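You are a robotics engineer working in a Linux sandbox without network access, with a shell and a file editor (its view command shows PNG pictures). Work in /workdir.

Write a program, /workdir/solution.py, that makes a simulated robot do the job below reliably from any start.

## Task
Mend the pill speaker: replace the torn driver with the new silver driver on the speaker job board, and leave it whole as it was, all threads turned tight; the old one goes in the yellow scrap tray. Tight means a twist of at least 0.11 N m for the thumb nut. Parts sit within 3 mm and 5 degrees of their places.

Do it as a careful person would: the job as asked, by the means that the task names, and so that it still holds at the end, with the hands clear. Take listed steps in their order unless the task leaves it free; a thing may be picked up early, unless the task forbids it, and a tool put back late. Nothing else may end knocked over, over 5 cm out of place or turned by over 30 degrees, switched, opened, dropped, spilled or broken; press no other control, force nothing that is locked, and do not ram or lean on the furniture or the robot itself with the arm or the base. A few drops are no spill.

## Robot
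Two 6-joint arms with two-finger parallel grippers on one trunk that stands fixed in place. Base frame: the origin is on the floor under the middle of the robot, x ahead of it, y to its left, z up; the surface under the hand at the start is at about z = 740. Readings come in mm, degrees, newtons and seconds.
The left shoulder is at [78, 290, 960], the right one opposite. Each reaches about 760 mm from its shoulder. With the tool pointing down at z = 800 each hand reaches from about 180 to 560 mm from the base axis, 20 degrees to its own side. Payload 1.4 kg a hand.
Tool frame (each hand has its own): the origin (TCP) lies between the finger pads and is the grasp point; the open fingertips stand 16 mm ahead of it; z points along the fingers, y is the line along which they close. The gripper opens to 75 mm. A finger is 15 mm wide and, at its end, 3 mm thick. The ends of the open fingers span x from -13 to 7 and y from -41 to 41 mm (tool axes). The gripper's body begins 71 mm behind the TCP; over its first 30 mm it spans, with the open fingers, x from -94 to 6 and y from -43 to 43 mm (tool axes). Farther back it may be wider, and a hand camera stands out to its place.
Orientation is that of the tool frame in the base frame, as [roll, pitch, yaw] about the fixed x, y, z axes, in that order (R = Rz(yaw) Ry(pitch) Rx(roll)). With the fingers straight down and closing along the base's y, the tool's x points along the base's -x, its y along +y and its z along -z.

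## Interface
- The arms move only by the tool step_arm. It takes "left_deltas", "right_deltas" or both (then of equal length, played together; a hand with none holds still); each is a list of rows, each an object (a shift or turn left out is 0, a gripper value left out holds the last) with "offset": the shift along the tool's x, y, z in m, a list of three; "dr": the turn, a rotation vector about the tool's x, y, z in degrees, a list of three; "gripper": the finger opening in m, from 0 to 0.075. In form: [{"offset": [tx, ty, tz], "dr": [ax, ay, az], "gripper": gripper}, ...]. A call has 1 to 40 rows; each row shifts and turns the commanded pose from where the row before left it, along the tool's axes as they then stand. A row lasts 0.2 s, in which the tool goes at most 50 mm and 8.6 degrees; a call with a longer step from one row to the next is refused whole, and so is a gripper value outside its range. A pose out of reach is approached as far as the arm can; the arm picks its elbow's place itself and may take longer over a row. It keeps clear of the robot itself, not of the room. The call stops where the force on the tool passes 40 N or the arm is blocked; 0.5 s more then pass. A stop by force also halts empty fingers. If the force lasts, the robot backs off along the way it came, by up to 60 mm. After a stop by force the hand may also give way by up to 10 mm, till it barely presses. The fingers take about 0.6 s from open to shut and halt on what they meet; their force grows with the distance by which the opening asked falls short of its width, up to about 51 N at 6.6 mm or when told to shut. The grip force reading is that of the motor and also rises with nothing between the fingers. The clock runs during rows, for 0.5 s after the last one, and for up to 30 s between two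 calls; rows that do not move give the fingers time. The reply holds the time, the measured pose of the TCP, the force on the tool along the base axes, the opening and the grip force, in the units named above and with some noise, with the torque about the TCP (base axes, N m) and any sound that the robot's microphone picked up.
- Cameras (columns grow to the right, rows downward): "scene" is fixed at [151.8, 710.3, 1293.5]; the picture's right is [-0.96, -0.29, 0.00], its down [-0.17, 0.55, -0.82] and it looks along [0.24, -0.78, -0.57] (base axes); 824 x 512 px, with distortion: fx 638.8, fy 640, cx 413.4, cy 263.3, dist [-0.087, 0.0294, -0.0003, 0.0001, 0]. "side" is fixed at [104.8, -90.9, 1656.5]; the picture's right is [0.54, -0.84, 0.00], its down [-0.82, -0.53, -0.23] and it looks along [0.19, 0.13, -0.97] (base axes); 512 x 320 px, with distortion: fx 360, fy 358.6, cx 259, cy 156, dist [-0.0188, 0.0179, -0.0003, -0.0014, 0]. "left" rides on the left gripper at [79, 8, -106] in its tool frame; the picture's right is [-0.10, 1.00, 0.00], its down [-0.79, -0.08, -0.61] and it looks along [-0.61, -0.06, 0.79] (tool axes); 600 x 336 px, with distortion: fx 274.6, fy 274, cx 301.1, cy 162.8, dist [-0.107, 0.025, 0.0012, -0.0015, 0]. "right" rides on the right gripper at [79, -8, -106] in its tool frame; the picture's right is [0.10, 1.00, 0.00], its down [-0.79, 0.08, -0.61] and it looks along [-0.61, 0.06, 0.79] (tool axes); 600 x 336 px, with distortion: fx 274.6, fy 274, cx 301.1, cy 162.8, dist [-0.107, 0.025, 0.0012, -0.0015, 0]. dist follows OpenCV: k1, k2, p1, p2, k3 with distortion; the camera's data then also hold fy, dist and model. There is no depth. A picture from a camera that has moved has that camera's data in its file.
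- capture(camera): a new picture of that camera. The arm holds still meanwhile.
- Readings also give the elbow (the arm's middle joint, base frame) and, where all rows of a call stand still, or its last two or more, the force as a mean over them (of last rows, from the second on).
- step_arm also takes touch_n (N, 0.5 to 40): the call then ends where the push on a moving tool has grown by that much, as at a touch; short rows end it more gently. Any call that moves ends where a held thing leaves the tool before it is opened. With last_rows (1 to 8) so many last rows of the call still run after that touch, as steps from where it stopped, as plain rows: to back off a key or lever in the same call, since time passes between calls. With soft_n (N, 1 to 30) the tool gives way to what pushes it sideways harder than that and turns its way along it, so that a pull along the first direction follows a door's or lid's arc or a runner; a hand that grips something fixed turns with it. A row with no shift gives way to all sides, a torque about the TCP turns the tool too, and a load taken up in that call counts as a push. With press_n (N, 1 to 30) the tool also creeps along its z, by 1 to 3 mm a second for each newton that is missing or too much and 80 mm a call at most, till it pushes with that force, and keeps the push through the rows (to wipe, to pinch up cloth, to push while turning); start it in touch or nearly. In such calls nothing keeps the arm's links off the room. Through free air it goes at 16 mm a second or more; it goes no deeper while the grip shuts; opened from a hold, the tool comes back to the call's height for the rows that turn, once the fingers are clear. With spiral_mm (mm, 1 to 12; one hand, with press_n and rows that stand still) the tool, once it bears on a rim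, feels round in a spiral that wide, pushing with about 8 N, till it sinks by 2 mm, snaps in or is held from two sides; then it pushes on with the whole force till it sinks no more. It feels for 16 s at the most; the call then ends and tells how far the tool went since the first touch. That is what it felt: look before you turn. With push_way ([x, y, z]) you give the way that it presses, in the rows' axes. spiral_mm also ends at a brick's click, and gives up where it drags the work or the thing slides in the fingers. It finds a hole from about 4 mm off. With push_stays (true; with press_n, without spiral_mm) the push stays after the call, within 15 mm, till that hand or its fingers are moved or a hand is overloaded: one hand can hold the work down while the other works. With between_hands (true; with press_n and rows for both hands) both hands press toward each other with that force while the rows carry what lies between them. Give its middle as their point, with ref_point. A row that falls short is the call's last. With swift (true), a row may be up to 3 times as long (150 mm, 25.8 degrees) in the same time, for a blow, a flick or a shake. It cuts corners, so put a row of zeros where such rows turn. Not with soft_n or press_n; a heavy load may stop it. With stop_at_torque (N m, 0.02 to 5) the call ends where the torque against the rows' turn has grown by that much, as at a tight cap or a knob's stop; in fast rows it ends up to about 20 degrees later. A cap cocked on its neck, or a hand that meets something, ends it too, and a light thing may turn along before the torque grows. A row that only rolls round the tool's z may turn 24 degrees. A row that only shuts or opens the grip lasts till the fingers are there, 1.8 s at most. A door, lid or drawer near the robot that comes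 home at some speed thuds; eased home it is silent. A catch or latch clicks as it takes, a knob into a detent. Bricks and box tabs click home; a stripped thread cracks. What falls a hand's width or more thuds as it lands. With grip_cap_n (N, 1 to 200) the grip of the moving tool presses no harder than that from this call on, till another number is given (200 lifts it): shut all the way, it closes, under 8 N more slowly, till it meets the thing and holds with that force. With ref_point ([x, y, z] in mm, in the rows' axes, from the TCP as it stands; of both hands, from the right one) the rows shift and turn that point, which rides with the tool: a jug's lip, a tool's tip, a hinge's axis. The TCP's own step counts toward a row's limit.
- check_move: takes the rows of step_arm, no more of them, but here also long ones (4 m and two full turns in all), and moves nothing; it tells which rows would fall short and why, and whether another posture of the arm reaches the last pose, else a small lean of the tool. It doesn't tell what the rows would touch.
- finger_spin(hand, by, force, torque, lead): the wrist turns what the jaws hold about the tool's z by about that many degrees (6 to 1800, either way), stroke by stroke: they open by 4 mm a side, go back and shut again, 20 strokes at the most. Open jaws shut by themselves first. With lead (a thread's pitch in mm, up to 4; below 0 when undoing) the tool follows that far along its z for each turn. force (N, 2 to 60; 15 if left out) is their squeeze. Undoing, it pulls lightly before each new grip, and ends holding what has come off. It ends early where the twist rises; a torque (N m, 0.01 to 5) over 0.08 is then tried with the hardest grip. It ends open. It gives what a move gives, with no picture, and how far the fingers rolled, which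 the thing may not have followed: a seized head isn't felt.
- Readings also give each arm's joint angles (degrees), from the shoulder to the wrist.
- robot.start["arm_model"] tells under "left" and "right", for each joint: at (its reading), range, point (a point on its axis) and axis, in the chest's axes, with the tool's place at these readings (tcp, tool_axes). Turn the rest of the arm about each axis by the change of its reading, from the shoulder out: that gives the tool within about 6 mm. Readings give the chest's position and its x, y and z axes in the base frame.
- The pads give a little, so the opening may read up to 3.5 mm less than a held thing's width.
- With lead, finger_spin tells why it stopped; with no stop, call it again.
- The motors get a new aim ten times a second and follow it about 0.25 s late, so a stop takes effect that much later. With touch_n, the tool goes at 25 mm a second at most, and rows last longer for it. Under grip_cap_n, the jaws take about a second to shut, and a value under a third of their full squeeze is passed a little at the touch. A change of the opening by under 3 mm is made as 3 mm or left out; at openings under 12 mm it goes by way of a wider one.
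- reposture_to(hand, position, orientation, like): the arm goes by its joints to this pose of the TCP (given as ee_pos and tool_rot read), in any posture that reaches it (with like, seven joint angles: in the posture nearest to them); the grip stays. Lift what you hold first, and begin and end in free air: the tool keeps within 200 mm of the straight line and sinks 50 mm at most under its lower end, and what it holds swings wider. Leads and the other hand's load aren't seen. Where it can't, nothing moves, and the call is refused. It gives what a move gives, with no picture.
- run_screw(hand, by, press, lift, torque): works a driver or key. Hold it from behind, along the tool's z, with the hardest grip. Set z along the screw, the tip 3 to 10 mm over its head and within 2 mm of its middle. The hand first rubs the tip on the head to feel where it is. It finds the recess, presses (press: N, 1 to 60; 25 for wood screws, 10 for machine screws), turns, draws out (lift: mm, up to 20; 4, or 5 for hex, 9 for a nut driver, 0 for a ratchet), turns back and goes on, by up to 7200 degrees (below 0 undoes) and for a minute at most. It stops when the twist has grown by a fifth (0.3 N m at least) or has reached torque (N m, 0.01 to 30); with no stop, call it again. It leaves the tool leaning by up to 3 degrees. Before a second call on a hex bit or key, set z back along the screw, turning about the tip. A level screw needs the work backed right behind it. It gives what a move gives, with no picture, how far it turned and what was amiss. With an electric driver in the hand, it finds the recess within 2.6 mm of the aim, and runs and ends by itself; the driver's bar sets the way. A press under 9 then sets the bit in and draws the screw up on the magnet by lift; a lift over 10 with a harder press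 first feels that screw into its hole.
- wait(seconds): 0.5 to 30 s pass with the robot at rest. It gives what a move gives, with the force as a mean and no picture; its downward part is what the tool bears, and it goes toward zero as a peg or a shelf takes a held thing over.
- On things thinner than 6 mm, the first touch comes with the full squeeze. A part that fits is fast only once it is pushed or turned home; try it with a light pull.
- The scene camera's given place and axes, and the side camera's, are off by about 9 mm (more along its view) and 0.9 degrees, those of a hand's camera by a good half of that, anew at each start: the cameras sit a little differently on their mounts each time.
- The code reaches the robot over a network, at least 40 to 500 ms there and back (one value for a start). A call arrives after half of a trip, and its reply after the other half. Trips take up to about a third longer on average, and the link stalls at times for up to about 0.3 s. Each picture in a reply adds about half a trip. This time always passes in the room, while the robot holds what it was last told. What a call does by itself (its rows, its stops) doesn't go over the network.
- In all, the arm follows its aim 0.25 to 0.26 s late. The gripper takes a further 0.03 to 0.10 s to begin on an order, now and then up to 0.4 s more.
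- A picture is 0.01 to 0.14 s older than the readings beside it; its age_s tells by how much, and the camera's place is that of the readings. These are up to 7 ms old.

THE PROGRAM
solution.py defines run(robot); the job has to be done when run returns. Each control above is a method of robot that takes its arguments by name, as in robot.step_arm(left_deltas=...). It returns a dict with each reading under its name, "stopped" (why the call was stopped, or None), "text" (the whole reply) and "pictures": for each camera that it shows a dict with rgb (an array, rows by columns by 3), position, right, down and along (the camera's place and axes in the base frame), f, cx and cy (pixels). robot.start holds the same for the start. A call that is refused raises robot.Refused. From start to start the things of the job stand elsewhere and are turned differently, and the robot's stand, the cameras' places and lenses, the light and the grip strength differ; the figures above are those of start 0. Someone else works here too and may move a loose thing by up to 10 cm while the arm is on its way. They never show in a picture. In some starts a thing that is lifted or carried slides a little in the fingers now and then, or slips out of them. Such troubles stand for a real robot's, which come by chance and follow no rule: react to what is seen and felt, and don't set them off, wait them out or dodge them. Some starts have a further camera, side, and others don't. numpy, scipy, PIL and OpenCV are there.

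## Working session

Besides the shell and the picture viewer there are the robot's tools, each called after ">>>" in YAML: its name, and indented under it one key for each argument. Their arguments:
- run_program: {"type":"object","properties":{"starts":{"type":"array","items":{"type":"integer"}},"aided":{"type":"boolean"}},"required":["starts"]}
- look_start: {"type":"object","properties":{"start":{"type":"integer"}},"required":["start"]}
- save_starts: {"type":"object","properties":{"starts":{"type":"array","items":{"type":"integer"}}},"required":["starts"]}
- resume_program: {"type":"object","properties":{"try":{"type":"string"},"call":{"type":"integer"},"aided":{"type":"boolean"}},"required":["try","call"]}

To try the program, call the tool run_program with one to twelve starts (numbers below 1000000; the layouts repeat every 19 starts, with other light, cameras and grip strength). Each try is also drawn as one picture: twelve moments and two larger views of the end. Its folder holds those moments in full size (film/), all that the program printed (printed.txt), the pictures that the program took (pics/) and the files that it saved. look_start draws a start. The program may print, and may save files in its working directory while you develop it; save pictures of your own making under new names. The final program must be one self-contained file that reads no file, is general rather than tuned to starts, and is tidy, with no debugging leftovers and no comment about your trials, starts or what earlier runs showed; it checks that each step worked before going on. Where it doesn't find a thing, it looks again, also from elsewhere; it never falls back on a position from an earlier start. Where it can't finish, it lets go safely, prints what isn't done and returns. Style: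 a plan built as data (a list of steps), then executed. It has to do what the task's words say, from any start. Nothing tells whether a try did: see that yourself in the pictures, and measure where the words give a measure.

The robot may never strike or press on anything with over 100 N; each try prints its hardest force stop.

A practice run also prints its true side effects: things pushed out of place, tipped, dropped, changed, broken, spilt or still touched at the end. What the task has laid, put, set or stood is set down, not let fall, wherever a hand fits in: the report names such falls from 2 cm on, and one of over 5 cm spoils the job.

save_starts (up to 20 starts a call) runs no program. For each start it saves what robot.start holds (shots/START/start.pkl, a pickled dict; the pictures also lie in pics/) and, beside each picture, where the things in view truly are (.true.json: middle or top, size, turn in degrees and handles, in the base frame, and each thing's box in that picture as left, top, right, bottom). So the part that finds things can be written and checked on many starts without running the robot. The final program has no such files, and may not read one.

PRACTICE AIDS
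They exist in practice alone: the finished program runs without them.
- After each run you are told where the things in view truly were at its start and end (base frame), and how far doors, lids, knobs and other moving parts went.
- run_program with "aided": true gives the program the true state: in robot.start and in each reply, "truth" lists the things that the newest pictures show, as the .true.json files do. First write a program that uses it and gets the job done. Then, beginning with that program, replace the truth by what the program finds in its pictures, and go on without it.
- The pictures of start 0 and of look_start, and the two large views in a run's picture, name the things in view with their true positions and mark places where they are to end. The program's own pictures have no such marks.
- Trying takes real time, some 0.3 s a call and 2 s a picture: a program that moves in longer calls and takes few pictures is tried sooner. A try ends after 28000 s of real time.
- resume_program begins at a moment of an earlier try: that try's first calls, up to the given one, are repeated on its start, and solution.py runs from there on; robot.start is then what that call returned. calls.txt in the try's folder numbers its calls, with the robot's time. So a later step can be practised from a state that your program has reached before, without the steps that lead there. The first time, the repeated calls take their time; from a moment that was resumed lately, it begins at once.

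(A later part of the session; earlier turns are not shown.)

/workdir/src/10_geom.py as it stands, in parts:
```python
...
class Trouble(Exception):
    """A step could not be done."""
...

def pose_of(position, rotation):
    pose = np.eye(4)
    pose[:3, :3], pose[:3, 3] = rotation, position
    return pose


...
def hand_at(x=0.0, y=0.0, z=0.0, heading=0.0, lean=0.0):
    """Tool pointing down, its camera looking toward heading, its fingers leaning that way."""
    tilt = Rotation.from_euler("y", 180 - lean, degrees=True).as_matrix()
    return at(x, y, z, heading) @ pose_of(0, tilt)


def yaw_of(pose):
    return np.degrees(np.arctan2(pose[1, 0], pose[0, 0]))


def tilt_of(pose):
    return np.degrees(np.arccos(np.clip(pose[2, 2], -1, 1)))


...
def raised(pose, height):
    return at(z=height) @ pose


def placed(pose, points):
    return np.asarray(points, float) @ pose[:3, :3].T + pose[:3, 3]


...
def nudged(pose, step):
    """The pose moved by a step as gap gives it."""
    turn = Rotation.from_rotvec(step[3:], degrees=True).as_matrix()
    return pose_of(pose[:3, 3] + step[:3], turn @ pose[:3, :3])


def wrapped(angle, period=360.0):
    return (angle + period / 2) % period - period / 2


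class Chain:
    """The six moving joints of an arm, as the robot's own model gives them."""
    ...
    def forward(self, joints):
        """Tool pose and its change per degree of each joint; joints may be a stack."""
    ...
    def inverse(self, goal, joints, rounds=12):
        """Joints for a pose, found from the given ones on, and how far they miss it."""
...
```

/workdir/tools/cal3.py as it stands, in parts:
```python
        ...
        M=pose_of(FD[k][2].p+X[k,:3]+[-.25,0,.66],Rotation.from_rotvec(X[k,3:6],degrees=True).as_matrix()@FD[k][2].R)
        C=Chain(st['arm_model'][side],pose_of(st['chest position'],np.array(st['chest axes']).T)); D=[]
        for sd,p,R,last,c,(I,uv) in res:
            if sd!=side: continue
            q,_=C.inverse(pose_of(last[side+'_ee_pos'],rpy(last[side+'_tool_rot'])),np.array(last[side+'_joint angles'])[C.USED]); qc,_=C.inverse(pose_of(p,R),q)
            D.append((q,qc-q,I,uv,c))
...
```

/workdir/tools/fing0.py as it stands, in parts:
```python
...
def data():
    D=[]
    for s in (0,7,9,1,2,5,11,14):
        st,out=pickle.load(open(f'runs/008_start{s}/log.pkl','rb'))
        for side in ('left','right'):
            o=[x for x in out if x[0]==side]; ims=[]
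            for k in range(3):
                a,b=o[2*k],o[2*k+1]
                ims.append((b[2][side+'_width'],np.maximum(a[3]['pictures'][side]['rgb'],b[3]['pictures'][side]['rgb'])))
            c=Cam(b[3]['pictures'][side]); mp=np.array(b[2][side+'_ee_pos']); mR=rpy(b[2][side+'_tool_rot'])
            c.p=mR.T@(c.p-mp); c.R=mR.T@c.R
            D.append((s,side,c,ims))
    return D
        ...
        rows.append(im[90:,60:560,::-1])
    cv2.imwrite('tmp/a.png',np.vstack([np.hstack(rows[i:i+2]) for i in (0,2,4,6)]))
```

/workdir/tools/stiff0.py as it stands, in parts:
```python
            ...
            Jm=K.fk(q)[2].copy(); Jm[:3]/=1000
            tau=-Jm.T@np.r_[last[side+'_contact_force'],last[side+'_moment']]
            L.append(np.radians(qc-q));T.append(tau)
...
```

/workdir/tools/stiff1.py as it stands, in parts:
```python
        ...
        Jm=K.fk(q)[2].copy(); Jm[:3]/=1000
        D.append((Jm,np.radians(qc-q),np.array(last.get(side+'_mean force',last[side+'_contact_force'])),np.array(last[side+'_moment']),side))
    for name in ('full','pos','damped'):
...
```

```bash
cd /workdir; cat > src/20_view.py <<'E'


# ---------------------------------------------------------------- pictures

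class View:
    """A picture with its lens and the camera's pose."""

    def __init__(self, picture, pose):
        self.rgb, self.pose = picture["rgb"], pose
        self.lens = np.array([[picture["f"], 0, picture["cx"]], [0, picture["fy"], picture["cy"]], [0, 0, 1]])
        self.dist = np.array(picture["dist"], float)
        self.log = np.log(self.rgb.astype(np.float32) + 10)
        self.free = np.ones(self.rgb.shape[:2], np.uint8)

    def pixels(self, points):
        local = (np.asarray(points, float) - self.pose[:3, 3]) @ self.pose[:3, :3]
        depth = np.maximum(local[..., 2], 1e-3)
        x, y = np.clip(local[..., 0] / depth, -3, 3), np.clip(local[..., 1] / depth, -3, 3)
        k1, k2, p1, p2 = self.dist[:4]
        r = x * x + y * y
        gain = 1 + k1 * r + k2 * r * r
        bent = np.stack([x * gain + 2 * p1 * x * y + p2 * (r + 2 * x * x),
                         y * gain + 2 * p2 * x * y + p1 * (r + 2 * y * y)], -1)
        return bent * np.diag(self.lens)[:2] + self.lens[:2, 2]

    def on_plane(self, pixels, z):
        """Where the rays through the pixels meet the level plane at z."""
        flat = cv2.undistortPointsIter(np.asarray(pixels, float).reshape(-1, 1, 2), self.lens, self.dist,
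                                       None, None, (3, 30, 1e-8))[:, 0]
        rays = np.c_[flat, np.ones(len(flat))] @ self.pose[:3, :3].T
        return self.pose[:3, 3] + rays * ((z - self.pose[2, 3]) / np.minimum(rays[:, 2], -1e-3))[:, None]

    def sample(self, image, pixels):
        """Values of an image of this view at pixels given as rows x columns x 2."""
        return cv2.remap(image, pixels.astype(np.float32), None, cv2.INTER_LINEAR)

    def shows(self, pixels):
        spots = np.round(pixels).astype(int)
        height, width = self.free.shape
        inside = ((spots >= 2) & (spots < [width - 2, height - 2])).all(-1)
        return inside & (self.free[spots[..., 1].clip(0, height - 1), spots[..., 0].clip(0, width - 1)] > 0)

    def hide(self, points, margin=2):
        """Take the outline of a convex body out of the usable part of the picture."""
        hull = cv2.convexHull(np.round(self.pixels(points)).astype(np.int32))
        cv2.fillConvexPoly(self.free, hull, 0)
        cv2.polylines(self.free, [hull], True, 0, 2 * margin + 1)

    def from_above(self, plane, half_x, half_y, step):
        """The picture laid onto a plane (first index along its x), and which cells it shows."""
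        x, y = np.meshgrid(np.arange(-half_x, half_x + 1e-6, step), np.arange(-half_y, half_y + 1e-6, step),
                           indexing="ij")
        pixels = self.pixels(placed(plane, np.stack([x, y, 0 * x], -1)))
        return self.sample(self.log, pixels), self.shows(pixels)


def rises(view, image, pixels, normals, reach):
    """Along each normal: the offset and the height of the steepest rise of the image."""
    offsets = np.arange(-reach - 2, reach + 2.01, 0.5)
    profile = view.sample(image, pixels[:, None] + normals[:, None] * offsets[:, None])
    slope = ndi.gaussian_filter1d(profile, 1.4, axis=1, order=1)[:, 3:-3]
    rows, best = np.arange(len(slope)), slope[:, 1:-1].argmax(1) + 1
    before, peak, after = slope[rows, best - 1], slope[rows, best], slope[rows, best + 1]
    offset = offsets[3:-3][best] + 0.25 * (before - after) / np.minimum(before - 2 * peak + after, -1e-6)
    return offset, np.where((peak >= before) & (peak >= after), peak, 0)


# The outline of a finger as its own camera sees it: x, thickness from the inner face, z.
FINGER = np.array([[5.04, 22.25, -46.68], [4.98, 7.45, -11.16], [4.85, 2.95, 14.81], [5.93, 0, 15.95],
                   [-6.32, 0.08, 16.63], [-19.28, 0, 1.32], [-35.02, 1.12, -15.68], [-49.39, 2.08, -31.68]])
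FINGER_SPOTS = [np.linspace(*span) for span in ((.05, .9, 10), (.1, .88, 8), (.5, .5, 1), (.25, .8, 4),
                                                (.2, .9, 4), (.1, .9, 4), (.1, .9, 4))]


def finger_edges(width):
    """Points on the outlines of both fingers in the tool frame, and the outlines' directions."""
    legs = np.diff(FINGER, axis=0)
    points = np.vstack([start + spots[:, None] * leg for start, leg, spots in zip(FINGER, legs, FINGER_SPOTS)])
    ways = np.repeat(legs / norm(legs, axis=1)[:, None], [len(spots) for spots in FINGER_SPOTS], axis=0)
    points[:, 1] += width / 2
    mirror = np.array([1, -1, 1])
    return np.vstack([points, points * mirror]), np.vstack([ways, -ways * mirror])


def fit_mount(shots, nominal):
    """The camera's pose in the tool frame from (view, opening) pairs, and the share of edges that agree."""
    state = np.zeros(7)
    for reach in (30, 20, 10, 6, 4, 3, 2, 2):
        found = []
        for view, width in shots:
            view.pose = nudged(nominal, state[:6])
            points, ways = finger_edges(width)
            pixels = view.pixels(points)
            along = view.pixels(points + 0.1 * ways) - pixels
            normals = along[:, ::-1] * [-1, 1] / norm(along, axis=1)[:, None]
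            offset, height = rises(view, view.rgb.astype(np.float32).mean(2), pixels, normals, reach)
            found.append((view, points, pixels + normals * offset[:, None], normals, height > 4))

        def misses(values):
            result = []
            for view, points, targets, normals, good in found:
                view.pose = nudged(nominal, values[:6])
                result.append((((view.pixels(points) - targets) * normals).sum(1) + values[6])[good])
            return np.concatenate(result + [values * [.03, .03, .03, .2, .2, .2, 1]])

        state = least_squares(misses, state, loss="soft_l1", f_scale=max(0.3, reach / 10), max_nfev=8).x
    agree = (abs(misses(state)[:-7]) < 0.6).sum() / sum(len(item[1]) for item in found)
    return nudged(nominal, state[:6]), agree


HOLE_PITCH = np.array([5.755, 6.145])


def dark_dots(view):
    """Middles of the small round dark spots of a picture."""
    grey = np.log(view.rgb.astype(np.float32).mean(2) + 8)
    pit = cv2.GaussianBlur(grey, (0, 0), 2.6) - cv2.GaussianBlur(grey, (0, 0), 1.1)
    y, x = np.nonzero(((pit == ndi.maximum_filter(pit, 5)) & (pit > 0.05) & (view.free > 0))[3:-3, 3:-3])
    y, x = y + 3, x + 3
    xx, yy = pit[y, x + 1] - 2 * pit[y, x] + pit[y, x - 1], pit[y + 1, x] - 2 * pit[y, x] + pit[y - 1, x]
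    xy = (pit[y + 1, x + 1] + pit[y - 1, x - 1] - pit[y + 1, x - 1] - pit[y - 1, x + 1]) / 4
    gx, gy = (pit[y, x + 1] - pit[y, x - 1]) / 2, (pit[y + 1, x] - pit[y - 1, x]) / 2
    det = xx * yy - xy ** 2
    keep = det > 0.15 * (xx + yy) ** 2
    det = np.where(keep, det, 1)
    return np.c_[x - (yy * gx - xy * gy) / det, y - (xx * gy - xy * gx) / det][keep]


def hole_lattice(view, guess):
    """The grille's holes near a guess of its top: their places on the grille and their pixels, or None."""
    pixels = dark_dots(view)
    if len(pixels) < 50:
        return None
    flat = placed(inv(guess), view.on_plane(pixels, guess[2, 3]))[:, :2]
    near = norm(flat, axis=1) < 200
    pixels, flat = pixels[near], flat[near]
    if len(flat) < 50:
        return None
    distance, neighbour = cKDTree(flat).query(flat, 5)
    inner = np.nonzero((abs(distance[:, 1:] - 6) < 1.4).all(1))[0]
    if len(inner) < 10:
        return None
    seed = inner[np.argmin(norm(flat[inner] - np.median(flat[inner], 0), axis=1))]
    inner = inner[norm(flat[inner] - flat[seed], axis=1) < 90]
    links = (flat[neighbour[inner, 1:]] - flat[inner, None]).reshape(-1, 2) @ [1, 1j]
    angle = np.angle(((links / abs(links)) ** 4).sum()) / 4
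    grid = (flat - flat[seed]) @ [1, 1j] * np.exp(-1j * angle) / np.median(distance[inner, 1:])
    if grid[inner].imag.std() > grid[inner].real.std():
        grid = grid * (1j if angle > 0 else -1j)
    grid = np.c_[grid.real, grid.imag]
    for radius in (1.6, 2.6, 4.5, 8, 14, 30):
        cells = np.round(grid)
        good = (norm(grid - cells, axis=1) < 0.25) & (norm(cells, axis=1) < radius)
        if good.sum() < 5:
            return None
        if radius < 3:
            lifted = np.c_[flat, np.ones(len(flat))]
            grid = lifted @ np.linalg.lstsq(lifted[good], cells[good], rcond=None)[0]
        else:
            mapping = cv2.findHomography(flat[good], cells[good])[0]
            if mapping is None:
                return None
            grid = cv2.perspectiveTransform(flat[None], mapping)[0]
    good = norm(grid - np.round(grid), axis=1) < 0.12
    cells, pixels, options = np.round(grid[good]), pixels[good], []
    for shift in np.ndindex(29, 5):
        shifted = cells + shift - (14, 2)
        size = abs(shifted)
        fits = (size[:, 0] <= 13) & (size[:, 1] <= 2) & (size.sum(1) < 15)
        options.append((fits.sum() + 0.2 * (fits & (size[:, 0] == 13)).sum(), shifted[fits], pixels[fits]))
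    options.sort(key=lambda option: -option[0])
    score, cells, pixels = options[0]
    if score - options[1][0] < 0.3 or len(cells) < 60:
        return None
    return np.c_[cells * HOLE_PITCH, np.zeros(len(cells))], pixels


def sight_grille(view, guess):
    """The grille's top in the camera's frame and the weight matrix of that measurement, or None."""
    holes = hole_lattice(view, guess)
    if holes is None:
        return None
    points, pixels = holes
    _, turn, shift = cv2.solvePnP(points, pixels, view.lens, view.dist)
    seen = view.pose @ pose_of(shift[:, 0], cv2.Rodrigues(turn)[0])
    if norm(view.pixels(placed(seen, points)) - pixels, axis=1).mean() > 0.5 or tilt_of(seen) > 30:
        return None
    seen = inv(view.pose) @ seen

    def project(pose):
        return view.pixels(placed(view.pose @ pose, points)).ravel()

    slope = np.array([project(nudged(seen, step)) - project(seen) for step in 0.01 * np.eye(6)]).T / 0.01
    spread = inv(slope.T @ slope) * 0.2 ** 2 + np.diag([.4, .4, .4, .2, .2, .1]) ** 2
    return seen, inv(np.linalg.cholesky(spread))
E
cat > src/30_arm.py <<'E'


# ---------------------------------------------------------------- arms

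FRICTION = np.array([0.38, 1.15, 0.85, 0.65, 0.6, 0.65])    # degrees a joint trails its aim
DROOP = np.array([-0.05, -0.2, -0.05, -0.05, 0, -0.05])
STIFFNESS = np.radians([80, 80, 80, 10, 10, 10])            # N m per degree
POSTURE = np.array([0, 30, 75, 72, 90, 0.0])
PLAY = np.array([0.17, 0.05, 0.03, 0.03, 0.06, 0.03])       # degrees a link trails its motor


def tool_reading(reply, side):
    return pose_of(reply[side + "_ee_pos"],
                   Rotation.from_euler("xyz", reply[side + "_tool_rot"], degrees=True).as_matrix())


def camera_reading(picture):
    axes = np.array([picture["right"], picture["down"], picture["along"]]).T
    return pose_of(picture["position"], Rotation.from_matrix(axes).as_matrix())


class Arm:
    """One arm: its readings, its calibration, and moves that allow for its soft joints."""

    def __init__(self, robot, side):
        start = robot.start
        self.robot, self.side, self.sign = robot, side, 1 if side == "left" else -1
        self.chain = Chain(start["arm_model"][side], pose_of(start["chest position"], np.array(start["chest axes"]).T))
        self.errors = np.zeros((6, 3))
        self.mount = inv(tool_reading(start, side)) @ camera_reading(start["pictures"][side])
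        self.load = np.zeros(6)
        self.note(start)
        self.aim = self.joints + DROOP

    def note(self, reply):
        self.reply = reply
        joints = np.array(reply[self.side + "_joint angles"])[Chain.USED]
        self.joints = self.chain.inverse(tool_reading(reply, self.side), joints)[0]
        self.width = reply[self.side + "_width"]
        self.force = np.array(reply.get(self.side + "_mean force", reply[self.side + "_contact_force"]))

    # -- where the links truly are

    def error_terms(self, joints):
        """Per joint: a constant, its angle and the wrist's weight on it, each scaled to a likely error."""
        pose, slope = self.chain.forward(joints)
        lever = pose[..., None, :3, :3] @ np.array([-44, 0, -110.0])
        weight = np.degrees(slope[..., 2, :]) + np.cross(np.swapaxes(slope[..., 3:, :], -1, -2), lever)[..., 2]
        return np.stack(np.broadcast_arrays([1.5, 1.5, 1.5, 3, 2, 3], (joints - POSTURE) * 0.02,
                                            (weight / 100 + [0, 4, -3, 0.5, 0, 0]) * 0.6), -1)

    def links(self, joints, errors=None):
        return joints + (self.error_terms(joints) * (self.errors if errors is None else errors)).sum(-1)

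    def trail(self):
        return PLAY * np.clip((self.aim - self.joints) / 0.3, -1, 1)

    @property
    def pose(self):
        return self.chain.forward(self.links(self.joints) - self.trail())[0]

    def solve(self, poses, start=None):
        """Joint readings at which the tool truly stands at the poses, and the degrees left to the limits."""
        if start is None:
            start = np.broadcast_to(POSTURE, poses.shape[:-2] + (6,)).copy()
            wrist = (poses @ [-44, 0, -190, 1])[..., :2] - self.chain.points[0, :2]
            bearing = np.degrees(np.arctan2(wrist[..., 1], wrist[..., 0]))
            level = self.chain.forward(POSTURE)[0]
            turn = np.degrees(np.arctan2(*(level[:2, 3] - self.chain.points[0, :2])[::-1]))
            start[..., 0] = wrapped(bearing - turn) * self.chain.axes[0, 2]
            heading = np.degrees(np.arctan2(-poses[..., 0, 1], poses[..., 1, 1]))
            start[..., 5] = wrapped(bearing - heading) * -self.chain.axes[0, 2] * -1
        links, miss = self.chain.inverse(poses, start)
        joints = 2 * links - self.links(links)
        joints += links - self.links(joints)
        room = np.minimum(joints - self.chain.low, self.chain.high - joints)
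        room[..., 2] -= 15
        return joints, np.where(miss < 0.5, room.min(-1), -90)

    # -- moving

    def bend(self, joints, load):
        """How far the aim must lead the joints for the tool to give a force (N) and a torque (N m)."""
        slope = self.chain.forward(joints)[1]
        return np.einsum("...ij,i->...j", slope, load * np.r_[[np.degrees(1e-3)] * 3, 1, 1, 1]) / STIFFNESS

    def rows(self, aims, grip=None):
        """Rows for step_arm that take the aim through these joint values."""
        rows, poses = [], self.chain.forward(np.vstack([self.aim, aims]))[0]
        for before, after in zip(poses, poses[1:]):
            whole = gap(before, after)
            parts = int(max(norm(whole[:3]) / 48, norm(whole[3:]) / 8.3)) + 1
            for part in range(parts):
                axes = nudged(before, whole * part / parts)[:3, :3]
                rows.append({"offset": (whole[:3] @ axes / parts / 1000).tolist(),
                             "dr": (whole[3:] @ axes / parts).tolist()})
        if grip is not None:
            rows[0]["gripper"] = grip / 1000
        self.aim = aims[-1]
        return rows

    def path(self, goals, speed):
        """Aims along straight lines through the goals, at so many mm a row, leading friction and load."""
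        poses = [self.pose]
        for goal in goals:
            start, whole = poses[-1], gap(poses[-1], goal)
            count = int(max(norm(whole[:3]) / speed, norm(whole[3:]) / min(7, speed / 3))) + 1
            poses += [nudged(start, whole * (k + 1) / count) for k in range(count)]
        joints, room = self.solve(np.array(poses))
        if room[1:].min() < -60 or room[-1] < 0:
            raise Trouble(f"the {self.side} arm can't reach {poses[-1][:3, 3].round()}")
        pace = np.diff(joints, axis=0)
        way = np.clip(pace / (0.002 * speed), -1, 1)
        aims = np.vstack([joints[:1], joints[1:]]) + np.vstack([way[:1], way]) * (FRICTION + PLAY)
        aims += DROOP + self.bend(joints, self.load)
        return np.clip(aims, self.chain.low + 0.5, self.chain.high - 0.5)

    def send(self, rows, rest=1, **options):
        rows = rows + [{"offset": [0, 0, 0]}] * rest
        for first in range(0, len(rows), 40):
            self.note(self.robot.step_arm(**{self.side + "_deltas": rows[first:first + 40]}, **options))
            if self.reply["stopped"]:
                break
        return self.reply

    def move(self, *goals, speed=35, grip=None, rest=1):
        return self.send(self.rows(self.path(goals, speed), grip), rest)

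    def settle(self, goal, tolerance=0.5, tries=6):
        """Creep onto a pose close by, joint by joint through its friction."""
        target, last = self.solve(goal, self.joints)[0], np.zeros(6)
        for _ in range(tries):
            miss = gap(self.pose, goal)
            if norm(miss[:3]) < tolerance and norm(miss[3:]) < tolerance:
                break
            error = target - self.joints + self.trail()
            way = np.where(abs(error) > 0.06, np.sign(error), 0)
            fresh = target + DROOP + self.bend(target, self.load) + way * (0.85 * FRICTION + PLAY)
            aim = np.where(way == 0, self.aim, np.where(way == last, self.aim + error, fresh))
            last = np.where(way == 0, last, way)
            self.send(self.rows(np.array([(self.aim + aim) / 2, aim])))
        return gap(self.pose, goal)

    def grip(self, width, force=200):
        self.send([{"gripper": width / 1000}], rest=0, grip_cap_n=force)

    # -- looking

    def look(self):
        """A picture of the hand's camera, with the gripper masked out."""
        tool = self.pose
        view = View(self.robot.capture(camera=self.side)["pictures"][self.side], tool @ self.mount)
        view.tool, view.joints, view.trail, view.arm = tool, self.joints, self.trail(), self.side
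        outline = np.vstack([FINGER, [[5, 0, -50], [5, 30, -62], [-55, 25, -62]]]) + [0, self.width / 2, 0]
        for side in (1, -1):
            view.hide(placed(tool, outline[:7] * [1, side, 1]))
            view.hide(placed(tool, outline[[0, 1, 6, 7, 8, 9, 10]] * [1, side, 1]))
        view.free[258:, 100:500] = 0
        return view
E
cat > src/dev.py <<'E'


# ---------------------------------------------------------------- development only
import pickle, io, zlib, traceback
np.set_printoptions(precision=1, suppress=True, linewidth=200)
class Proxy:
    def __init__(s, robot, calls=0):
        s.r, s.start, s.Refused, s.calls, s.log, s.truth, s.time = robot, robot.start, robot.Refused, calls, [], {}, 0
        s.keep(robot.start)
    def keep(s, rep):
        s.time = rep.get('time', s.time)
        if rep.get('truth'): s.truth = rep['truth']
    def __getattr__(s, name):
        if name.startswith('__') or name == 'r': raise AttributeError(name)
        f = getattr(s.r, name)
        def call(**kw):
            s.calls += 1
            rep = f(**kw); s.keep(rep)
            if rep.get('stopped') or rep.get('sound'): print('   !', s.calls, name, rep.get('stopped'), rep.get('sound'))
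            return rep
        return call
VIEWS = []
_look = Arm.look
def look(self):
    v = _look(self); v.call = self.robot.calls; v.truth = self.robot.truth; v.width = self.width
    VIEWS.append({k: x for k, x in v.__dict__.items() if k != 'log'}); return v
Arm.look = look
def tru(robot, name, near=None):
    c = [t for t in robot.truth if name in t['name']]
    if near is not None: c.sort(key=lambda t: norm(np.array(t['centre'][:2]) - near[:2]))
    return c[0] if c else None
def tr(robot, *only):
    print('    T:', '; '.join('%s %s %s %s' % (t['name'].split()[-1] if 'driver' != t['name'].split()[-1] else t['name'][:4], [int(x) for x in t['centre']], int(t['yaw']), t['tilt']) for t in robot.truth if any(o in t['name'] for o in only)))
def show(arm, tag='', goal=None):
    print(tag, arm.side[0], 'c%d t%.0f' % (arm.robot.calls, arm.robot.time), arm.pose[:3, 3], *([] if goal is None else ['miss', gap(goal, arm.pose)]), 'F', arm.force, 'w', arm.width, arm.reply[arm.side + '_finger_force'])
class P(pickle.Pickler):
    def persistent_id(s, o): return 'robot' if isinstance(o, Proxy) else None
    def reducer_override(s, o):
        if isinstance(o, type) and o.__name__ in globals() and globals()[o.__name__] is o and o.__module__ == __name__: return eval, ('0',), None, None, None, None
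        return NotImplemented
def flat(o):
    if isinstance(o, Proxy): return ('@robot',)
    if type(o) is dict: return {k: flat(v) for k, v in o.items() if k != 'pictures'}
    if type(o) in (list, tuple): return type(o)(flat(v) for v in o)
    return o
def dump(o, name):
    class Q(pickle.Pickler):
        def persistent_id(s, x):
            if isinstance(x, Proxy): return 'robot'
            if isinstance(x, type) and globals().get(x.__name__) is x and x.__name__ not in ('Rotation', 'cKDTree'): return 'class ' + x.__name__
    with open(name, 'wb') as f: Q(f).dump(o)
def load(name, robot=None):
    class U(pickle.Unpickler):
        def persistent_load(s, i): return robot if i == 'robot' else globals()[i[6:]]
    return U(open(name, 'rb')).load()
def views(run):
    out = []
    for d in load('/workdir/runs/%s/views.pkl' % run):
        v = View.__new__(View); v.__dict__ = d; v.log = np.log(v.rgb.astype(np.float32) + 10); out.append(v)
    return out
E
python - <<'E'
s=open('/workdir/src/dev.py').read()
i=s.index('class P(pickle'); j=s.index('def dump(')
open('/workdir/src/dev.py','w').write(s[:i]+s[j:])
E
cat > tools/t1.py <<'E'
import glob
for f in ('10_geom','20_view','30_arm','dev'): exec(open(f'src/{f}.py').read())
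np.set_printoptions(precision=2)
class R: pass
r=R(); r.start=pickle.load(open('shots/0/start.pkl','rb'))
for side in ('left','right'):
    a=Arm(r,side); print(a.chain.axes[0],a.chain.forward(POSTURE)[0][:3,3], a.joints)
    print(a.error_terms(POSTURE+[10,0,0,0,0,0]).T)
    P=hand_at(np.array([380,380,380,300]),a.sign*np.array([50,50,50,400]),800,np.array([0,60,-90,20]))
    print(a.solve(P))
# mount fit + lattice on old data
import time
st,out=pickle.load(open('runs/008_start7/log.pkl','rb')); r.start=st
for side in ('left','right'):
    a=Arm(r,side); o=[x for x in out if x[0]==side]; shots=[]
    for k in range(2):
        p=dict(o[2*k][3]['pictures'][side]); p['rgb']=np.maximum(p['rgb'],o[2*k+1][3]['pictures'][side]['rgb'])
        shots.append((View(p,a.mount),o[2*k+1][2][side+'_width']))
    t=time.time(); M,ag=fit_mount(shots,a.mount); print(gap(a.mount,M),ag,time.time()-t)
N,X=pickle.load(open('tmp/fing.pkl','rb')); print(X[2:4])
st,out=pickle.load(open('runs/007_start7/log.pkl','rb')); n=0
for side,p,Rr,last,rep in out:
    pic=rep['pictures'][side]; v=View(pic,camera_reading(pic)); s=sight_grille(v,at(375+40,89-30,809,70))
    n+=s is not None
print(n,len(out),gap(at(375,89,809,85),v.pose@s[0]))
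E
python tools/t1.py
```

```text
[ 0.  0. -1.] [432.78 300.04 940.73] [28.77 12.35 80.97 87.18 90.52 28.07]
[[ 1.5   1.5   1.5   3.    2.    3.  ]
 [ 0.2   0.    0.    0.    0.    0.  ]
 [ 0.    0.05 -3.35  0.26  0.   -0.  ]]
(array([[ 34.48,  46.32,  81.26,  52.42,  90.  ,  34.48],
       [ 31.78,  38.44,  95.38,  46.18,  90.  ,  91.77],
       [ 42.57,  44.81,  84.  ,  51.19,  90.  , -47.43],
       [-22.22,  20.92, 124.05,  35.03,  90.  ,  -2.23]]), array([35.58, 26.23, 36.81, 35.95]))
[0. 0. 1.] [ 432.73 -299.99  940.8 ] [31.65 16.08 87.74 76.13 89.91 30.86]
[[ 1.5   1.5   1.5   3.    2.    3.  ]
 [ 0.2   0.    0.    0.    0.    0.  ]
 [ 0.    0.05 -3.35  0.26 -0.   -0.  ]]
(array([[ 34.47,  46.33,  81.26,  52.42,  90.  ,  34.48],
       [ 40.1 ,  47.53,  79.05,  53.42,  90.  , -19.89],
       [ 32.75,  34.41, 102.35,  43.24,  90.  , 122.76],
       [-16.8 ,  19.17, 126.64,  34.19,  90.  , -36.79]]), array([35.58, 34.58, -4.76, 33.36]))
[-4.3  -2.41  7.73 -0.14 -0.34 -0.07] 1.0 0.0898594856262207
[-3.19  1.29  0.18 -0.68  0.2   0.23] 1.0 0.09026741981506348
[[-3.87 -2.42  6.24 -0.16 -0.4  -0.09 -0.02]
 [-2.83  1.52 -1.26 -0.57  0.3   0.22 -0.23]]
41 42 [ 1.67  6.89  6.65  1.48 -1.1   0.05]
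```

```bash
cd /workdir; sed -i 's/\[0, 4, -3, 0.5, 0, 0\]/[0, 4, 2.6, 0, 0, 0]/; s/start\[..., 5\] = wrapped(bearing - heading) \* -self.chain.axes\[0, 2\] \* -1/start[..., 5] = wrapped(bearing - heading) * self.chain.axes[0, 2]/' src/30_arm.py; cat > tools/t2.py <<'E'
import sys; sys.path.insert(0,'tools')
from fing0 import data
for f in ('10_geom','20_view','30_arm','dev'): exec(open(f'src/{f}.py').read())
np.set_printoptions(precision=2)
class R: pass
r=R(); N,X=pickle.load(open('tmp/fing.pkl','rb')); FD=data(); k=0
for s in (0,7,9,1,2,5,11,14):
  st,out=pickle.load(open(f'runs/008_start{s}/log.pkl','rb')); r.start=st
  for side in ('left','right'):
    a=Arm(r,side); o=[x for x in out if x[0]==side]; shots=[]
    for j in range(2):
        p=dict(o[2*j][3]['pictures'][side]); p['rgb']=np.maximum(p['rgb'],o[2*j+1][3]['pictures'][side]['rgb'])
        shots.append((View(p,a.mount),o[2*j+1][2][side+'_width']))
    M,ag=fit_mount(shots,a.mount)
    old=pose_of(FD[k][2].p+X[k,:3]+[-.25,0,.66],Rotation.from_rotvec(X[k,3:6],degrees=True).as_matrix()@FD[k][2].R)
    print(s,side,a.mount[:3,3],FD[k][2].p,gap(old,M),ag,[w for _,w in shots]); k+=1
E
python tools/t2.py
```

```text
0 left [  78.97    8.76 -107.63] [  79.16    8.94 -107.34] [-0.24 -0.04  0.63 -0.01  0.   -0.01] 1.0 [75.0, 35.0]
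0 right [  78.03   -8.83 -105.92] [  78.04   -8.17 -105.36] [-0.27 -0.04  0.65 -0.01  0.02 -0.01] 1.0 [75.0, 35.0]
7 left [  79.03    8.68 -107.57] [  79.09    8.72 -107.36] [-0.24 -0.04  0.64 -0.01 -0.   -0.01] 1.0 [74.9, 35.0]
7 right [  77.58   -8.53 -105.98] [  77.74   -8.75 -105.84] [-0.27 -0.01  0.64 -0.01  0.02  0.  ] 1.0 [74.9, 35.0]
9 left [  78.46    8.84 -106.91] [  78.57    8.62 -106.91] [-0.24 -0.04  0.64 -0.01  0.   -0.01] 0.9785714285714285 [75.0, 35.0]
9 right [  78.03   -8.53 -105.82] [  78.01   -8.64 -105.67] [-0.27 -0.06  0.64 -0.02  0.02 -0.02] 0.9785714285714285 [75.0, 35.0]
1 left [  79.36    8.66 -107.3 ] [  79.06    8.26 -107.32] [-0.24 -0.04  0.65 -0.01  0.   -0.01] 0.9785714285714285 [75.0, 35.0]
1 right [  77.66   -8.61 -105.97] [  77.82   -9.03 -105.64] [-0.26 -0.02  0.64 -0.01  0.01 -0.  ] 1.0 [75.0, 35.0]
2 left [  79.32    8.77 -107.61] [  78.98    8.67 -107.33] [-0.21 -0.04  0.64 -0.01 -0.02 -0.01] 0.9785714285714285 [74.9, 35.1]
2 right [  77.82   -8.82 -105.96] [  77.98   -8.61 -106.02] [-0.25 -0.04  0.65 -0.01  0.   -0.01] 1.0 [74.9, 35.1]
5 left [  79.06    8.62 -107.58] [  79.17    8.83 -107.24] [-0.23 -0.04  0.64 -0.01  0.   -0.01] 1.0 [75.0, 35.1]
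5 right [  77.8    -8.75 -105.92] [  77.85   -8.64 -106.01] [-0.26 -0.05  0.65 -0.01  0.01 -0.02] 1.0 [75.0, 35.1]
11 left [  78.78    8.88 -107.36] [  79.17    8.76 -107.48] [-0.28 -0.05  0.64 -0.01  0.02 -0.01] 1.0 [75.0, 34.9]
11 right [  78.08   -8.88 -105.63] [  77.78   -8.9  -105.81] [-0.27 -0.03  0.64 -0.01  0.02 -0.01] 1.0 [75.0, 34.9]
14 left [  79.13    8.65 -107.25] [  79.33    8.6  -107.4 ] [-0.25 -0.06  0.64 -0.02  0.01 -0.02] 0.9785714285714285 [74.9, 35.0]
14 right [  77.86   -8.59 -106.11] [  78.04   -8.62 -105.94] [-0.26 -0.03  0.65 -0.01  0.02 -0.01] 1.0 [74.9, 35.0]
```

```bash
cd /workdir; python - <<'E'
s=open('src/20_view.py').read()
i=s.index('FINGER = np.array'); j=s.index('FINGER_SPOTS =')
s=s[:i]+'''FINGER = np.array([[5.29, 22.25, -47.34], [5.23, 7.45, -11.82], [5.10, 2.95, 14.15], [6.18, 0, 15.29],
                   [-6.07, 0.08, 15.97], [-19.03, 0, 0.66], [-34.77, 1.12, -16.34], [-49.14, 2.08, -32.34]])
'''+s[j:]
open('src/20_view.py','w').write(s)
E
cat > tools/t3.py <<'E'
for f in ('10_geom','20_view','30_arm','dev'): exec(open(f'src/{f}.py').read())
np.set_printoptions(precision=3)
class R: pass
r=R(); st,out=pickle.load(open('runs/007_start7/log.pkl','rb')); r.start=st
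a=Arm(r,'left'); A=[];B=[]
for side,p,Rr,last,rep in out:
    if side!='left': continue
    pic=rep['pictures'][side]; T=tool_reading(last,side); C=camera_reading(pic)
    Tq=a.chain.forward(np.array(last['left_joint angles'])[Chain.USED])[0]
    A.append(gap(a.mount,inv(T)@C)); B.append(gap(inv(T)@Tq,np.eye(4)))
print(pic['position'].tolist(),pic['right'].tolist()); print(np.std(A,0),np.mean(A,0)); print(np.std(B,0))
# camera position residual without using the tool's orientation reading
D=[]
for side,p,Rr,last,rep in out:
    if side!='left': continue
    pic=rep['pictures'][side]; C=camera_reading(pic); D.append(placed(inv(C),last['left_ee_pos']))
print(np.std(D,0),np.mean(D,0))
E
python tools/t3.py
```

```text
[316.9, 84.9, 1031.6] [0.8229, -0.5441, 0.1633]
[0.141 0.146 0.156 0.039 0.03  0.032] [ 0.078 -0.042  0.161  0.004 -0.015  0.048]
[0.213 0.197 0.196 0.044 0.041 0.044]
[0.152 0.152 0.153] [ -0.846  -2.895 133.64 ]
```

```bash
cd /workdir; cat > src/50_bench.py <<'E'


# ---------------------------------------------------------------- the bench

BOARD = 749.0
GRILLE_TOP = 809.0


def viewpoint(target, heading, lean, distance):
    """The tool pose whose camera sees the target above the fingers, from that distance."""
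    pose = hand_at(heading=heading, lean=lean)
    return at(*(np.asarray(target) - pose[:3, :3] @ ([79, 0, -106] + distance * np.array([-0.37, 0, 0.93])))) @ pose


class Bench:
    def __init__(self, robot):
        self.robot = robot
        self.left, self.right = Arm(robot, "left"), Arm(robot, "right")
        self.arms = (self.left, self.right)
        self.speaker = None
        self.sightings, self.stands = [], []

    def bearing(self, arm, point):
        way = np.asarray(point)[:2] - arm.chain.points[0, :2]
        return np.degrees(np.arctan2(way[1], way[0]))

    def park(self, arm):
        home = hand_at(270, arm.sign * 330, 960)
        arm.move(raised(arm.pose, max(0, 890 - arm.pose[2, 3])), home, speed=45, rest=0)

    def learn_camera(self, arm):
        """Find where the camera sits on its hand, from the fingers' outlines against the room."""
        for attempt in range(3):
            shots = []
            for width in (35, 75):
                views = []
                for k in (0, 1) if width == 35 else (1, 0):
                    arm.move(hand_at(360, arm.sign * (220 + 40 * k), 1080 + 20 * k,
                                     arm.sign * (5 + 10 * k + 20 * attempt), 62 + 6 * k + 8 * attempt),
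                             speed=45, grip=width, rest=3)
                    views.append(arm.look())
                views[0].rgb = np.maximum(views[0].rgb, views[1].rgb)
                shots.append((views[0], arm.width))
            mount, agree = fit_mount(shots, arm.mount)
            if agree > 0.75:
                arm.mount = mount
                return
        raise Trouble(f"the {arm.side} camera doesn't show its fingers clearly")

    def calibrate(self):
        """Fit the joints' errors of both arms and the speaker's places to all sightings of the grille."""
        groups = [(arm, [np.array(column) for column in zip(*[s[1:] for s in self.sightings if s[0] == arm.side])])
                  for arm in self.arms]
        groups = [(arm, columns, arm.error_terms(columns[0])) for arm, columns in groups if columns]
        count = 18 * len(groups)

        def misses(values):
            x, y, yaw = values[count:].reshape(-1, 3).T
            result, tops = [values[:count]], at(x, y, GRILLE_TOP, yaw)
            for (arm, (joints, trail, stand, seen, weight), terms), errors in zip(groups, values[:count].reshape(-1, 6, 3)):
                cameras = arm.chain.forward(joints + (terms * errors).sum(-1) - trail)[0] @ arm.mount
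                result.append((weight @ gap(seen, inv(cameras) @ tops[stand])[..., None]).ravel())
            return np.concatenate(result)

        start = np.concatenate([arm.errors.ravel() for arm, _, _ in groups] + self.stands)
        values = least_squares(misses, start, loss="soft_l1", f_scale=3, max_nfev=15).x
        for (arm, _, _), errors in zip(groups, values[:count].reshape(-1, 6, 3)):
            arm.errors = errors
        self.stands = list(values[count:].reshape(-1, 3))
        x, y, yaw = self.stands[-1]
        self.speaker = at(x, y, BOARD, yaw)

    def sight(self, arm):
        """Look at the grille on the speaker, and take what is seen into the calibration."""
        view = arm.look()
        found = sight_grille(view, raised(self.speaker, GRILLE_TOP - BOARD))
        if found is None:
            return False
        seen, weight = found
        top = view.pose @ seen
        if abs(wrapped(yaw_of(top) - yaw_of(self.speaker))) > 90:
            seen = seen @ at(yaw=180)
            top = view.pose @ seen
        known = sum(s[0] == arm.side for s in self.sightings) >= 3
        if not self.stands or norm(top[:2, 3] - self.speaker[:2, 3]) > (4 if known else 45):
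            self.stands.append(np.r_[top[:2, 3], yaw_of(top)])
        self.sightings.append((arm.side, view.joints, view.trail, len(self.stands) - 1, seen, weight))
        self.calibrate()
        return True

    def learn_arm(self, arm):
        """Look at the grille from several sides."""
        seen = 0
        for swing, lean, distance, along in ((0, 10, 190, 0), (-55, 0, 150, 30), (-80, 15, 180, -30), (-30, 28, 160, 0),
                                             (25, -5, 140, -30), (80, 0, 160, 20), (55, 22, 190, 0)):
            target = placed(self.speaker, [along, 0, GRILLE_TOP - BOARD])
            for more in (0, 12, 24):
                pose = viewpoint(target, self.bearing(arm, target) + arm.sign * swing, lean + more, distance)
                if arm.solve(pose)[1] > 6:
                    if norm(pose[:2, 3] - arm.pose[:2, 3]) > 150:
                        arm.move(raised(pose, 40), speed=45, rest=0)
                    arm.move(pose, rest=2)
                    seen += self.sight(arm)
                    break
        if seen < 3:
            raise Trouble(f"the {arm.side} camera doesn't find the grille")
E
cat > tools/build.py <<'E'
import sys,glob
# build.py exp-file | dev | final
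parts=sorted(glob.glob('/workdir/src/[0-9]*.py'))
if sys.argv[1]!='final': parts+=['/workdir/src/dev.py',sys.argv[1]]
open('/workdir/solution.py','w').write(''.join(open(p).read() for p in parts))
import py_compile; py_compile.compile('/workdir/solution.py',doraise=True)
E
mkdir -p exp; cat > exp/e1.py <<'E'
def run(robot):
    robot = Proxy(robot); b = Bench(robot); L, R = b.arms
    try:
        t = tru(robot, 'grille'); b.speaker = at(*t['centre'][:2], BOARD, t['yaw'] + 180)
        for a in b.arms: b.learn_camera(a); b.park(a)
        for a in (R, L):
            for x in (250, 390):
                a.move(hand_at(x, a.sign * 130, 980, -a.sign * 0, 5), speed=45, rest=2); a.look()
            b.learn_arm(a); print(a.side, b.speaker[:2, 3], yaw_of(b.speaker), a.errors.T, len(b.sightings), b.stands)
            b.park(a)
        dump(b, 'cal.pkl'); print('checkpoint', robot.calls)
        # fine motion
        pose = viewpoint(placed(b.speaker, [0, 0, 60]), -19, 0, 130)
        L.move(raised(pose, 30)); L.move(pose, speed=8); show(L, 'slow', pose); print(L.settle(pose))
        rec = []
        for k, d in enumerate([.15] * 18 + [-.15] * 30):
            L.send(L.rows(np.array([L.aim + d * np.array([.5, 1, 1, 1, 1, 1])])))
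            s = None
            if k % 2: v = L.look(); s = sight_grille(v, raised(b.speaker, 60))
            rec.append((L.aim, L.joints, s, L.force))
        press = []
        for lean, head in ((0, 0), (35, -70)):
            pose = hand_at(330, 380, BOARD + 17, head, lean)
            L.move(raised(L.pose, 30), raised(pose, 80), grip=0); L.move(pose, speed=8); L.settle(pose); show(L, 'down', pose)
            base = L.aim.copy(); q = L.joints.copy()
            for F in (4, 8, 12, 18, 24, 30, 18, 8, 0):
                L.send(L.rows(np.array([q + L.bend(q, np.array([0, 0, -F, 0, 0, 0.]))])), rest=3); show(L, 'press %d' % F, pose)
                press.append((L.aim, L.joints, L.force, L.reply['left_moment']))
            L.move(raised(pose, 80))
        dump((rec, press), 'rec.pkl')
    finally:
        dump(VIEWS, 'views.pkl')
E
python tools/build.py exp/e1.py
```

```text
(no output)
```

>>> run_program:
  starts: [0]
  aided: true

```text
start 0: the program ran to its end; ended at 223 s after 169 calls; force stops 0; side effects: none; picture: runs/009_start0/film.png
truly, at the start (base frame, mm): pill speaker housing middle [405.0, 91.0, 776.0], turned -109.0 degrees; silver driver middle [323.0, 259.0, 762.0], turned -83.0 degrees; pill speaker grille middle [405.0, 91.0, 790.0], turned -109.0 degrees; yellow scrap tray top [291.0, -118.0, 753.0], turned 148.0 degrees; scrap tray middle [291.0, -118.0, 759.0], turned -32.0 degrees; speaker job board middle [315.0, 46.0, 744.0], turned -89.0 degrees; parts rest middle [220.0, 44.0, 756.0], turned -89.0 degrees; solder reel middle [181.0, -340.0, 754.0], turned -85.0 degrees; speaker leaflet middle [612.0, 61.0, 873.0], turned -90.0 degrees; solder reel middle [181.0, -426.0, 754.0], turned -94.0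 degrees; wooden caddy middle [421.0, -430.0, 762.0], turned -90.0 degrees
truly, at the end (base frame, mm): pill speaker housing middle [403.0, 91.0, 776.0], turned -110.0 degrees; silver driver middle [323.0, 259.0, 762.0], turned -83.0 degrees; pill speaker grille middle [403.0, 91.0, 790.0], turned -110.0 degrees; yellow scrap tray top [291.0, -118.0, 753.0], turned 148.0 degrees; solder reel middle [181.0, -340.0, 754.0], turned -85.0 degrees; solder reel middle [181.0, -426.0, 754.0], turned -94.0 degrees; flux tin middle [181.0, -510.0, 755.0], turned -90.0 degrees; wooden caddy middle [421.0, -430.0, 762.0], turned -90.0 degrees; blue cloth middle [597.0, 384.0, 762.0], its own corners [[616.0, 322.0, 741.0], [536.0, 291.0, 758.0], [568.0, 447.0, 741.0], [738.0, 339.0, 760.0]], 19% lying open; scrap tray middle [291.0, -118.0, 759.0], turned -32.0 degrees; speaker job board middle [314.0, 46.0, 744.0], turned -89.0 degrees; parts rest middle [219.0, 44.0, 756.0], turned -89.0 degrees; yellow knob middle [279.0, 810.0, 749.0], turned -94.0 degrees; speaker leaflet middle [612.0, 61.0, 873.0], turned -90.0 degrees
69.7])]
left [420.4  88.6] 69.7051270485961 [[ 0.3  0.1 -0.  -1.4 -0.7 -0.8]
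 [-0.6 -0.4 -0.5 -0.6 -0.2  0.1]
 [ 0.  -0.4 -0.3  0.1 -0.   0. ]] 10 [array([420.4,  88.6,  69.7])]
checkpoint 53
slow l c55 t90 [448.1  80.9 823.5] miss [-1.6  2.3 -0.4  0.   0.3  0.1] F [ 1.8 -3.   4.1] w 75.0 0.0
[-0.  -1.4  1.   0.  -0.1  0. ]
down l c141 t177 [327.1 381.5 764.3] miss [-2.9  1.5 -1.7  0.2  0.3  0.3] F [ 4.   1.7 -1.8] w 0.0 35.6
press 4 l c142 t178 [328.7 383.6 762.9] miss [-1.3  3.6 -3.1  0.5 -0.6  0.3] F [0.4 0.  1.8] w 0.0 35.4
press 8 l c143 t180 [330.9 384.  757.9] miss [ 0.9  4.  -8.1  0.5 -1.2  0.3] F [0.2 0.  1.7] w 0.0 35.1
press 12 l c144 t182 [331.5 383.7 755.9] miss [  1.5   3.7 -10.1   0.5  -1.2   0.3] F [-0.6 -0.1  4.6] w 0.0 34.8
press 18 l c145 t183 [331.7 383.4 755.9] miss [  1.7   3.4 -10.1   0.5  -1.3   0.3] F [-1.5 -0.2 10. ] w 0.0 35.2
press 24 l c146 t185 [331.9 382.9 755.8] miss [  1.9   2.9 -10.2   0.5  -1.3   0.3] F [-0.4  0.4 16.6] w 0.0 35.2
press 30 l c147 t186 [331.8 383.5 755.8] miss [  1.8   3.5 -10.2   0.4  -1.3   0.3] F [-0.4  0.2 22.4] w 0.0 35.3
press 18 l c148 t188 [331.6 383.6 755.8] miss [  1.6   3.6 -10.2   0.5  -1.3   0.3] F [ 1.2 -0.4 13.4] w 0.0 35.3
press 8 l c149 t189 [331.2 384.  755.8] miss [  1.2   4.  -10.2   0.5  -1.2   0.4] F [-0.  -0.2  3. ] w 0.0 35.0
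press 0 l c150 t191 [320.5 381.  757.2] miss [-9.5  1.  -8.8 -0.1  1.4  0.3] F [-0.7 -0.3 -2.3] w 0.0 35.2
down l c159 t208 [330.3 382.8 766. ] miss [ 0.3  2.8  0.   0.1 -0.1  0.3] F [ 0.4  1.  -3.8] w 0.0 35.4
press 4 l c160 t209 [330.5 385.5 764.9] miss [ 0.5  5.5 -1.1  0.7 -0.2  0. ] F [ 0.1 -0.8  1.8] w 0.0 35.3
press 8 l c161 t211 [328.6 389.3 760.1] miss [-1.4  9.3 -5.9  2.1  0.3 -0.1] F [ 0.3 -0.4  2.5] w 0.0 35.6
press 12 l c162 t212 [326.4 390.6 756.8] miss [-3.6 10.6 -9.2  2.6  0.9 -0.3] F [ 1.  -0.5  3.8] w 0.0 35.3
press 18 l c163 t214 [326.2 392.  756.4] miss [-3.8 12.  -9.6  2.8  1.  -0.2] F [ 0.6 -0.8  9.7] w 0.0 35.1
press 24 l c164 t215 [325.8 392.3 756.3] miss [-4.2 12.3 -9.7  2.9  1.  -0.2] F [-0.2 -1.1 16.1] w 0.0 35.2
press 30 l c165 t217 [325.3 392.1 756.5] miss [-4.7 12.1 -9.5  3.   1.1 -0.3] F [ 0.4 -1.4 22.6] w 0.0 34.9
press 18 l c166 t218 [325.8 391.5 756.6] miss [-4.2 11.5 -9.4  2.9  0.9 -0.2] F [-0.1  0.2 13.6] w 0.0 35.5
press 8 l c167 t220 [325.8 390.8 756.8] miss [-4.2 10.8 -9.2  2.5  0.9 -0.1] F [ 0.  -0.3  3.2] w 0.0 35.6
press 0 l c168 t222 [325.3 387.  757.5] miss [-4.7  7.  -8.5  1.3  0.8  0.1] F [ 1.   0.3 -2.4] w 0.0 35.5
```

```bash
cd /workdir; head -8 runs/009_start0/printed.txt; cat > tools/ld.py <<'E'
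import glob
for f in sorted(glob.glob('/workdir/src/[0-9]*.py'))+['/workdir/src/dev.py']: exec(compile(open(f).read(),f,'exec'))
np.set_printoptions(precision=2)
def sheet(ims,cols,name='tmp/a.png',scale=1):
    ims=[cv2.resize(np.ascontiguousarray(i),None,fx=scale,fy=scale,interpolation=cv2.INTER_CUBIC if scale>1 else cv2.INTER_AREA) for i in ims]
    while len(ims)%cols: ims.append(ims[0]*0)
    cv2.imwrite(name,np.vstack([np.hstack(ims[i:i+cols]) for i in range(0,len(ims),cols)])[...,::-1])
def lab(v,mask=False):
    im=v.rgb.copy()
    if mask: im[v.free==0]//=2; im[v.free==0,0]+=60
    cv2.putText(im,str(v.call),(3,16),0,.6,(255,255,0),2); return im
E
python - <<'E'
exec(open('tools/ld.py').read())
V=views('009_start0')
sheet([lab(v,True) for v in V[8:26]],4,scale=.7)
b=load('runs/009_start0/cal.pkl')
for s in b.sightings:
    a=b.left if s[0]=='left' else b.right
    T=a.chain.forward(a.links(s[1])-s[2])[0]@a.mount@s[4]; T0=a.chain.forward(s[1])[0]@a.mount@s[4]
    print(s[0],s[1].round(),gap(raised(b.speaker,60),T),T0[:3,3])
E
```

```text
right [420.4  88.4] 69.7425729951146 [[-0.   0.2  0.  -0.8 -0.4 -0.1]
 [-1.3 -0.3 -0.4 -0.  -0.4  0. ]
 [ 0.  -0.1 -0.1 -0.  -0.1  0. ]] 4 [array([420.4,  88.4,  69.7])]
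left [420.4  88.6] 69.7051270485961 [[ 0.3  0.1 -0.  -1.4 -0.7 -0.8]
 [-0.6 -0.4 -0.5 -0.6 -0.2  0.1]
 [ 0.  -0.4 -0.3  0.1 -0.   0. ]] 10 [array([420.4,  88.6,  69.7])]
checkpoint 53
slow l c55 t90 [448.1  80.9 823.5] miss [-1.6  2.3 -0.4  0.   0.3  0.1] F [ 1.8 -3.   4.1] w 75.0 0.0
right [48. 45. 67. 47. 90. -0.] [ 0.08 -0.05  0.03  0.08  0.06 -0.06] [408.81  84.58 808.96]
right [ 46.  59.  40.  81.  76. -81.] [ 0.03  0.07 -0.06 -0.01  0.15  0.12] [408.46  85.09 810.6 ]
right [47. 54. 56. 54. 98. 24.] [ 0.06 -0.09 -0.15 -0.09 -0.13 -0.11] [409.83  85.54 809.94]
right [ 53.  57.  43.  71. 110.  57.] [-0.16  0.06  0.19  0.08 -0.07  0.14] [408.45  85.65 811.87]
left [31. 34. 82. 54. 90. -0.] [-0.5   0.37  0.05 -0.03  0.08 -0.03] [401.8  101.66 809.84]
left [ 33.  46.  72.  66.  91. -46.] [ 0.43 -0.02  0.45  0.01  0.09 -0.14] [405.13 101.89 813.36]
left [ 27.  24. 107.  30.  76. -28.] [-0.12 -0.38 -0.17 -0.02 -0.06  0.2 ] [403.51 102.08 804.2 ]
left [32. 47. 71. 60. 94. 25.] [ 0.27 -0.22 -0.08  0.02  0.09 -0.02] [405.33  99.39 812.87]
left [19. 40. 81. 64. 91. 74.] [-0.32  0.56 -0.6  -0.11  0.27 -0.09] [405.7   99.94 808.54]
left [ 35.  28.  94.  52. 110.  60.] [ 0.2  -0.21  0.35 -0.15 -0.04  0.07] [406.49 104.54 808.57]
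```

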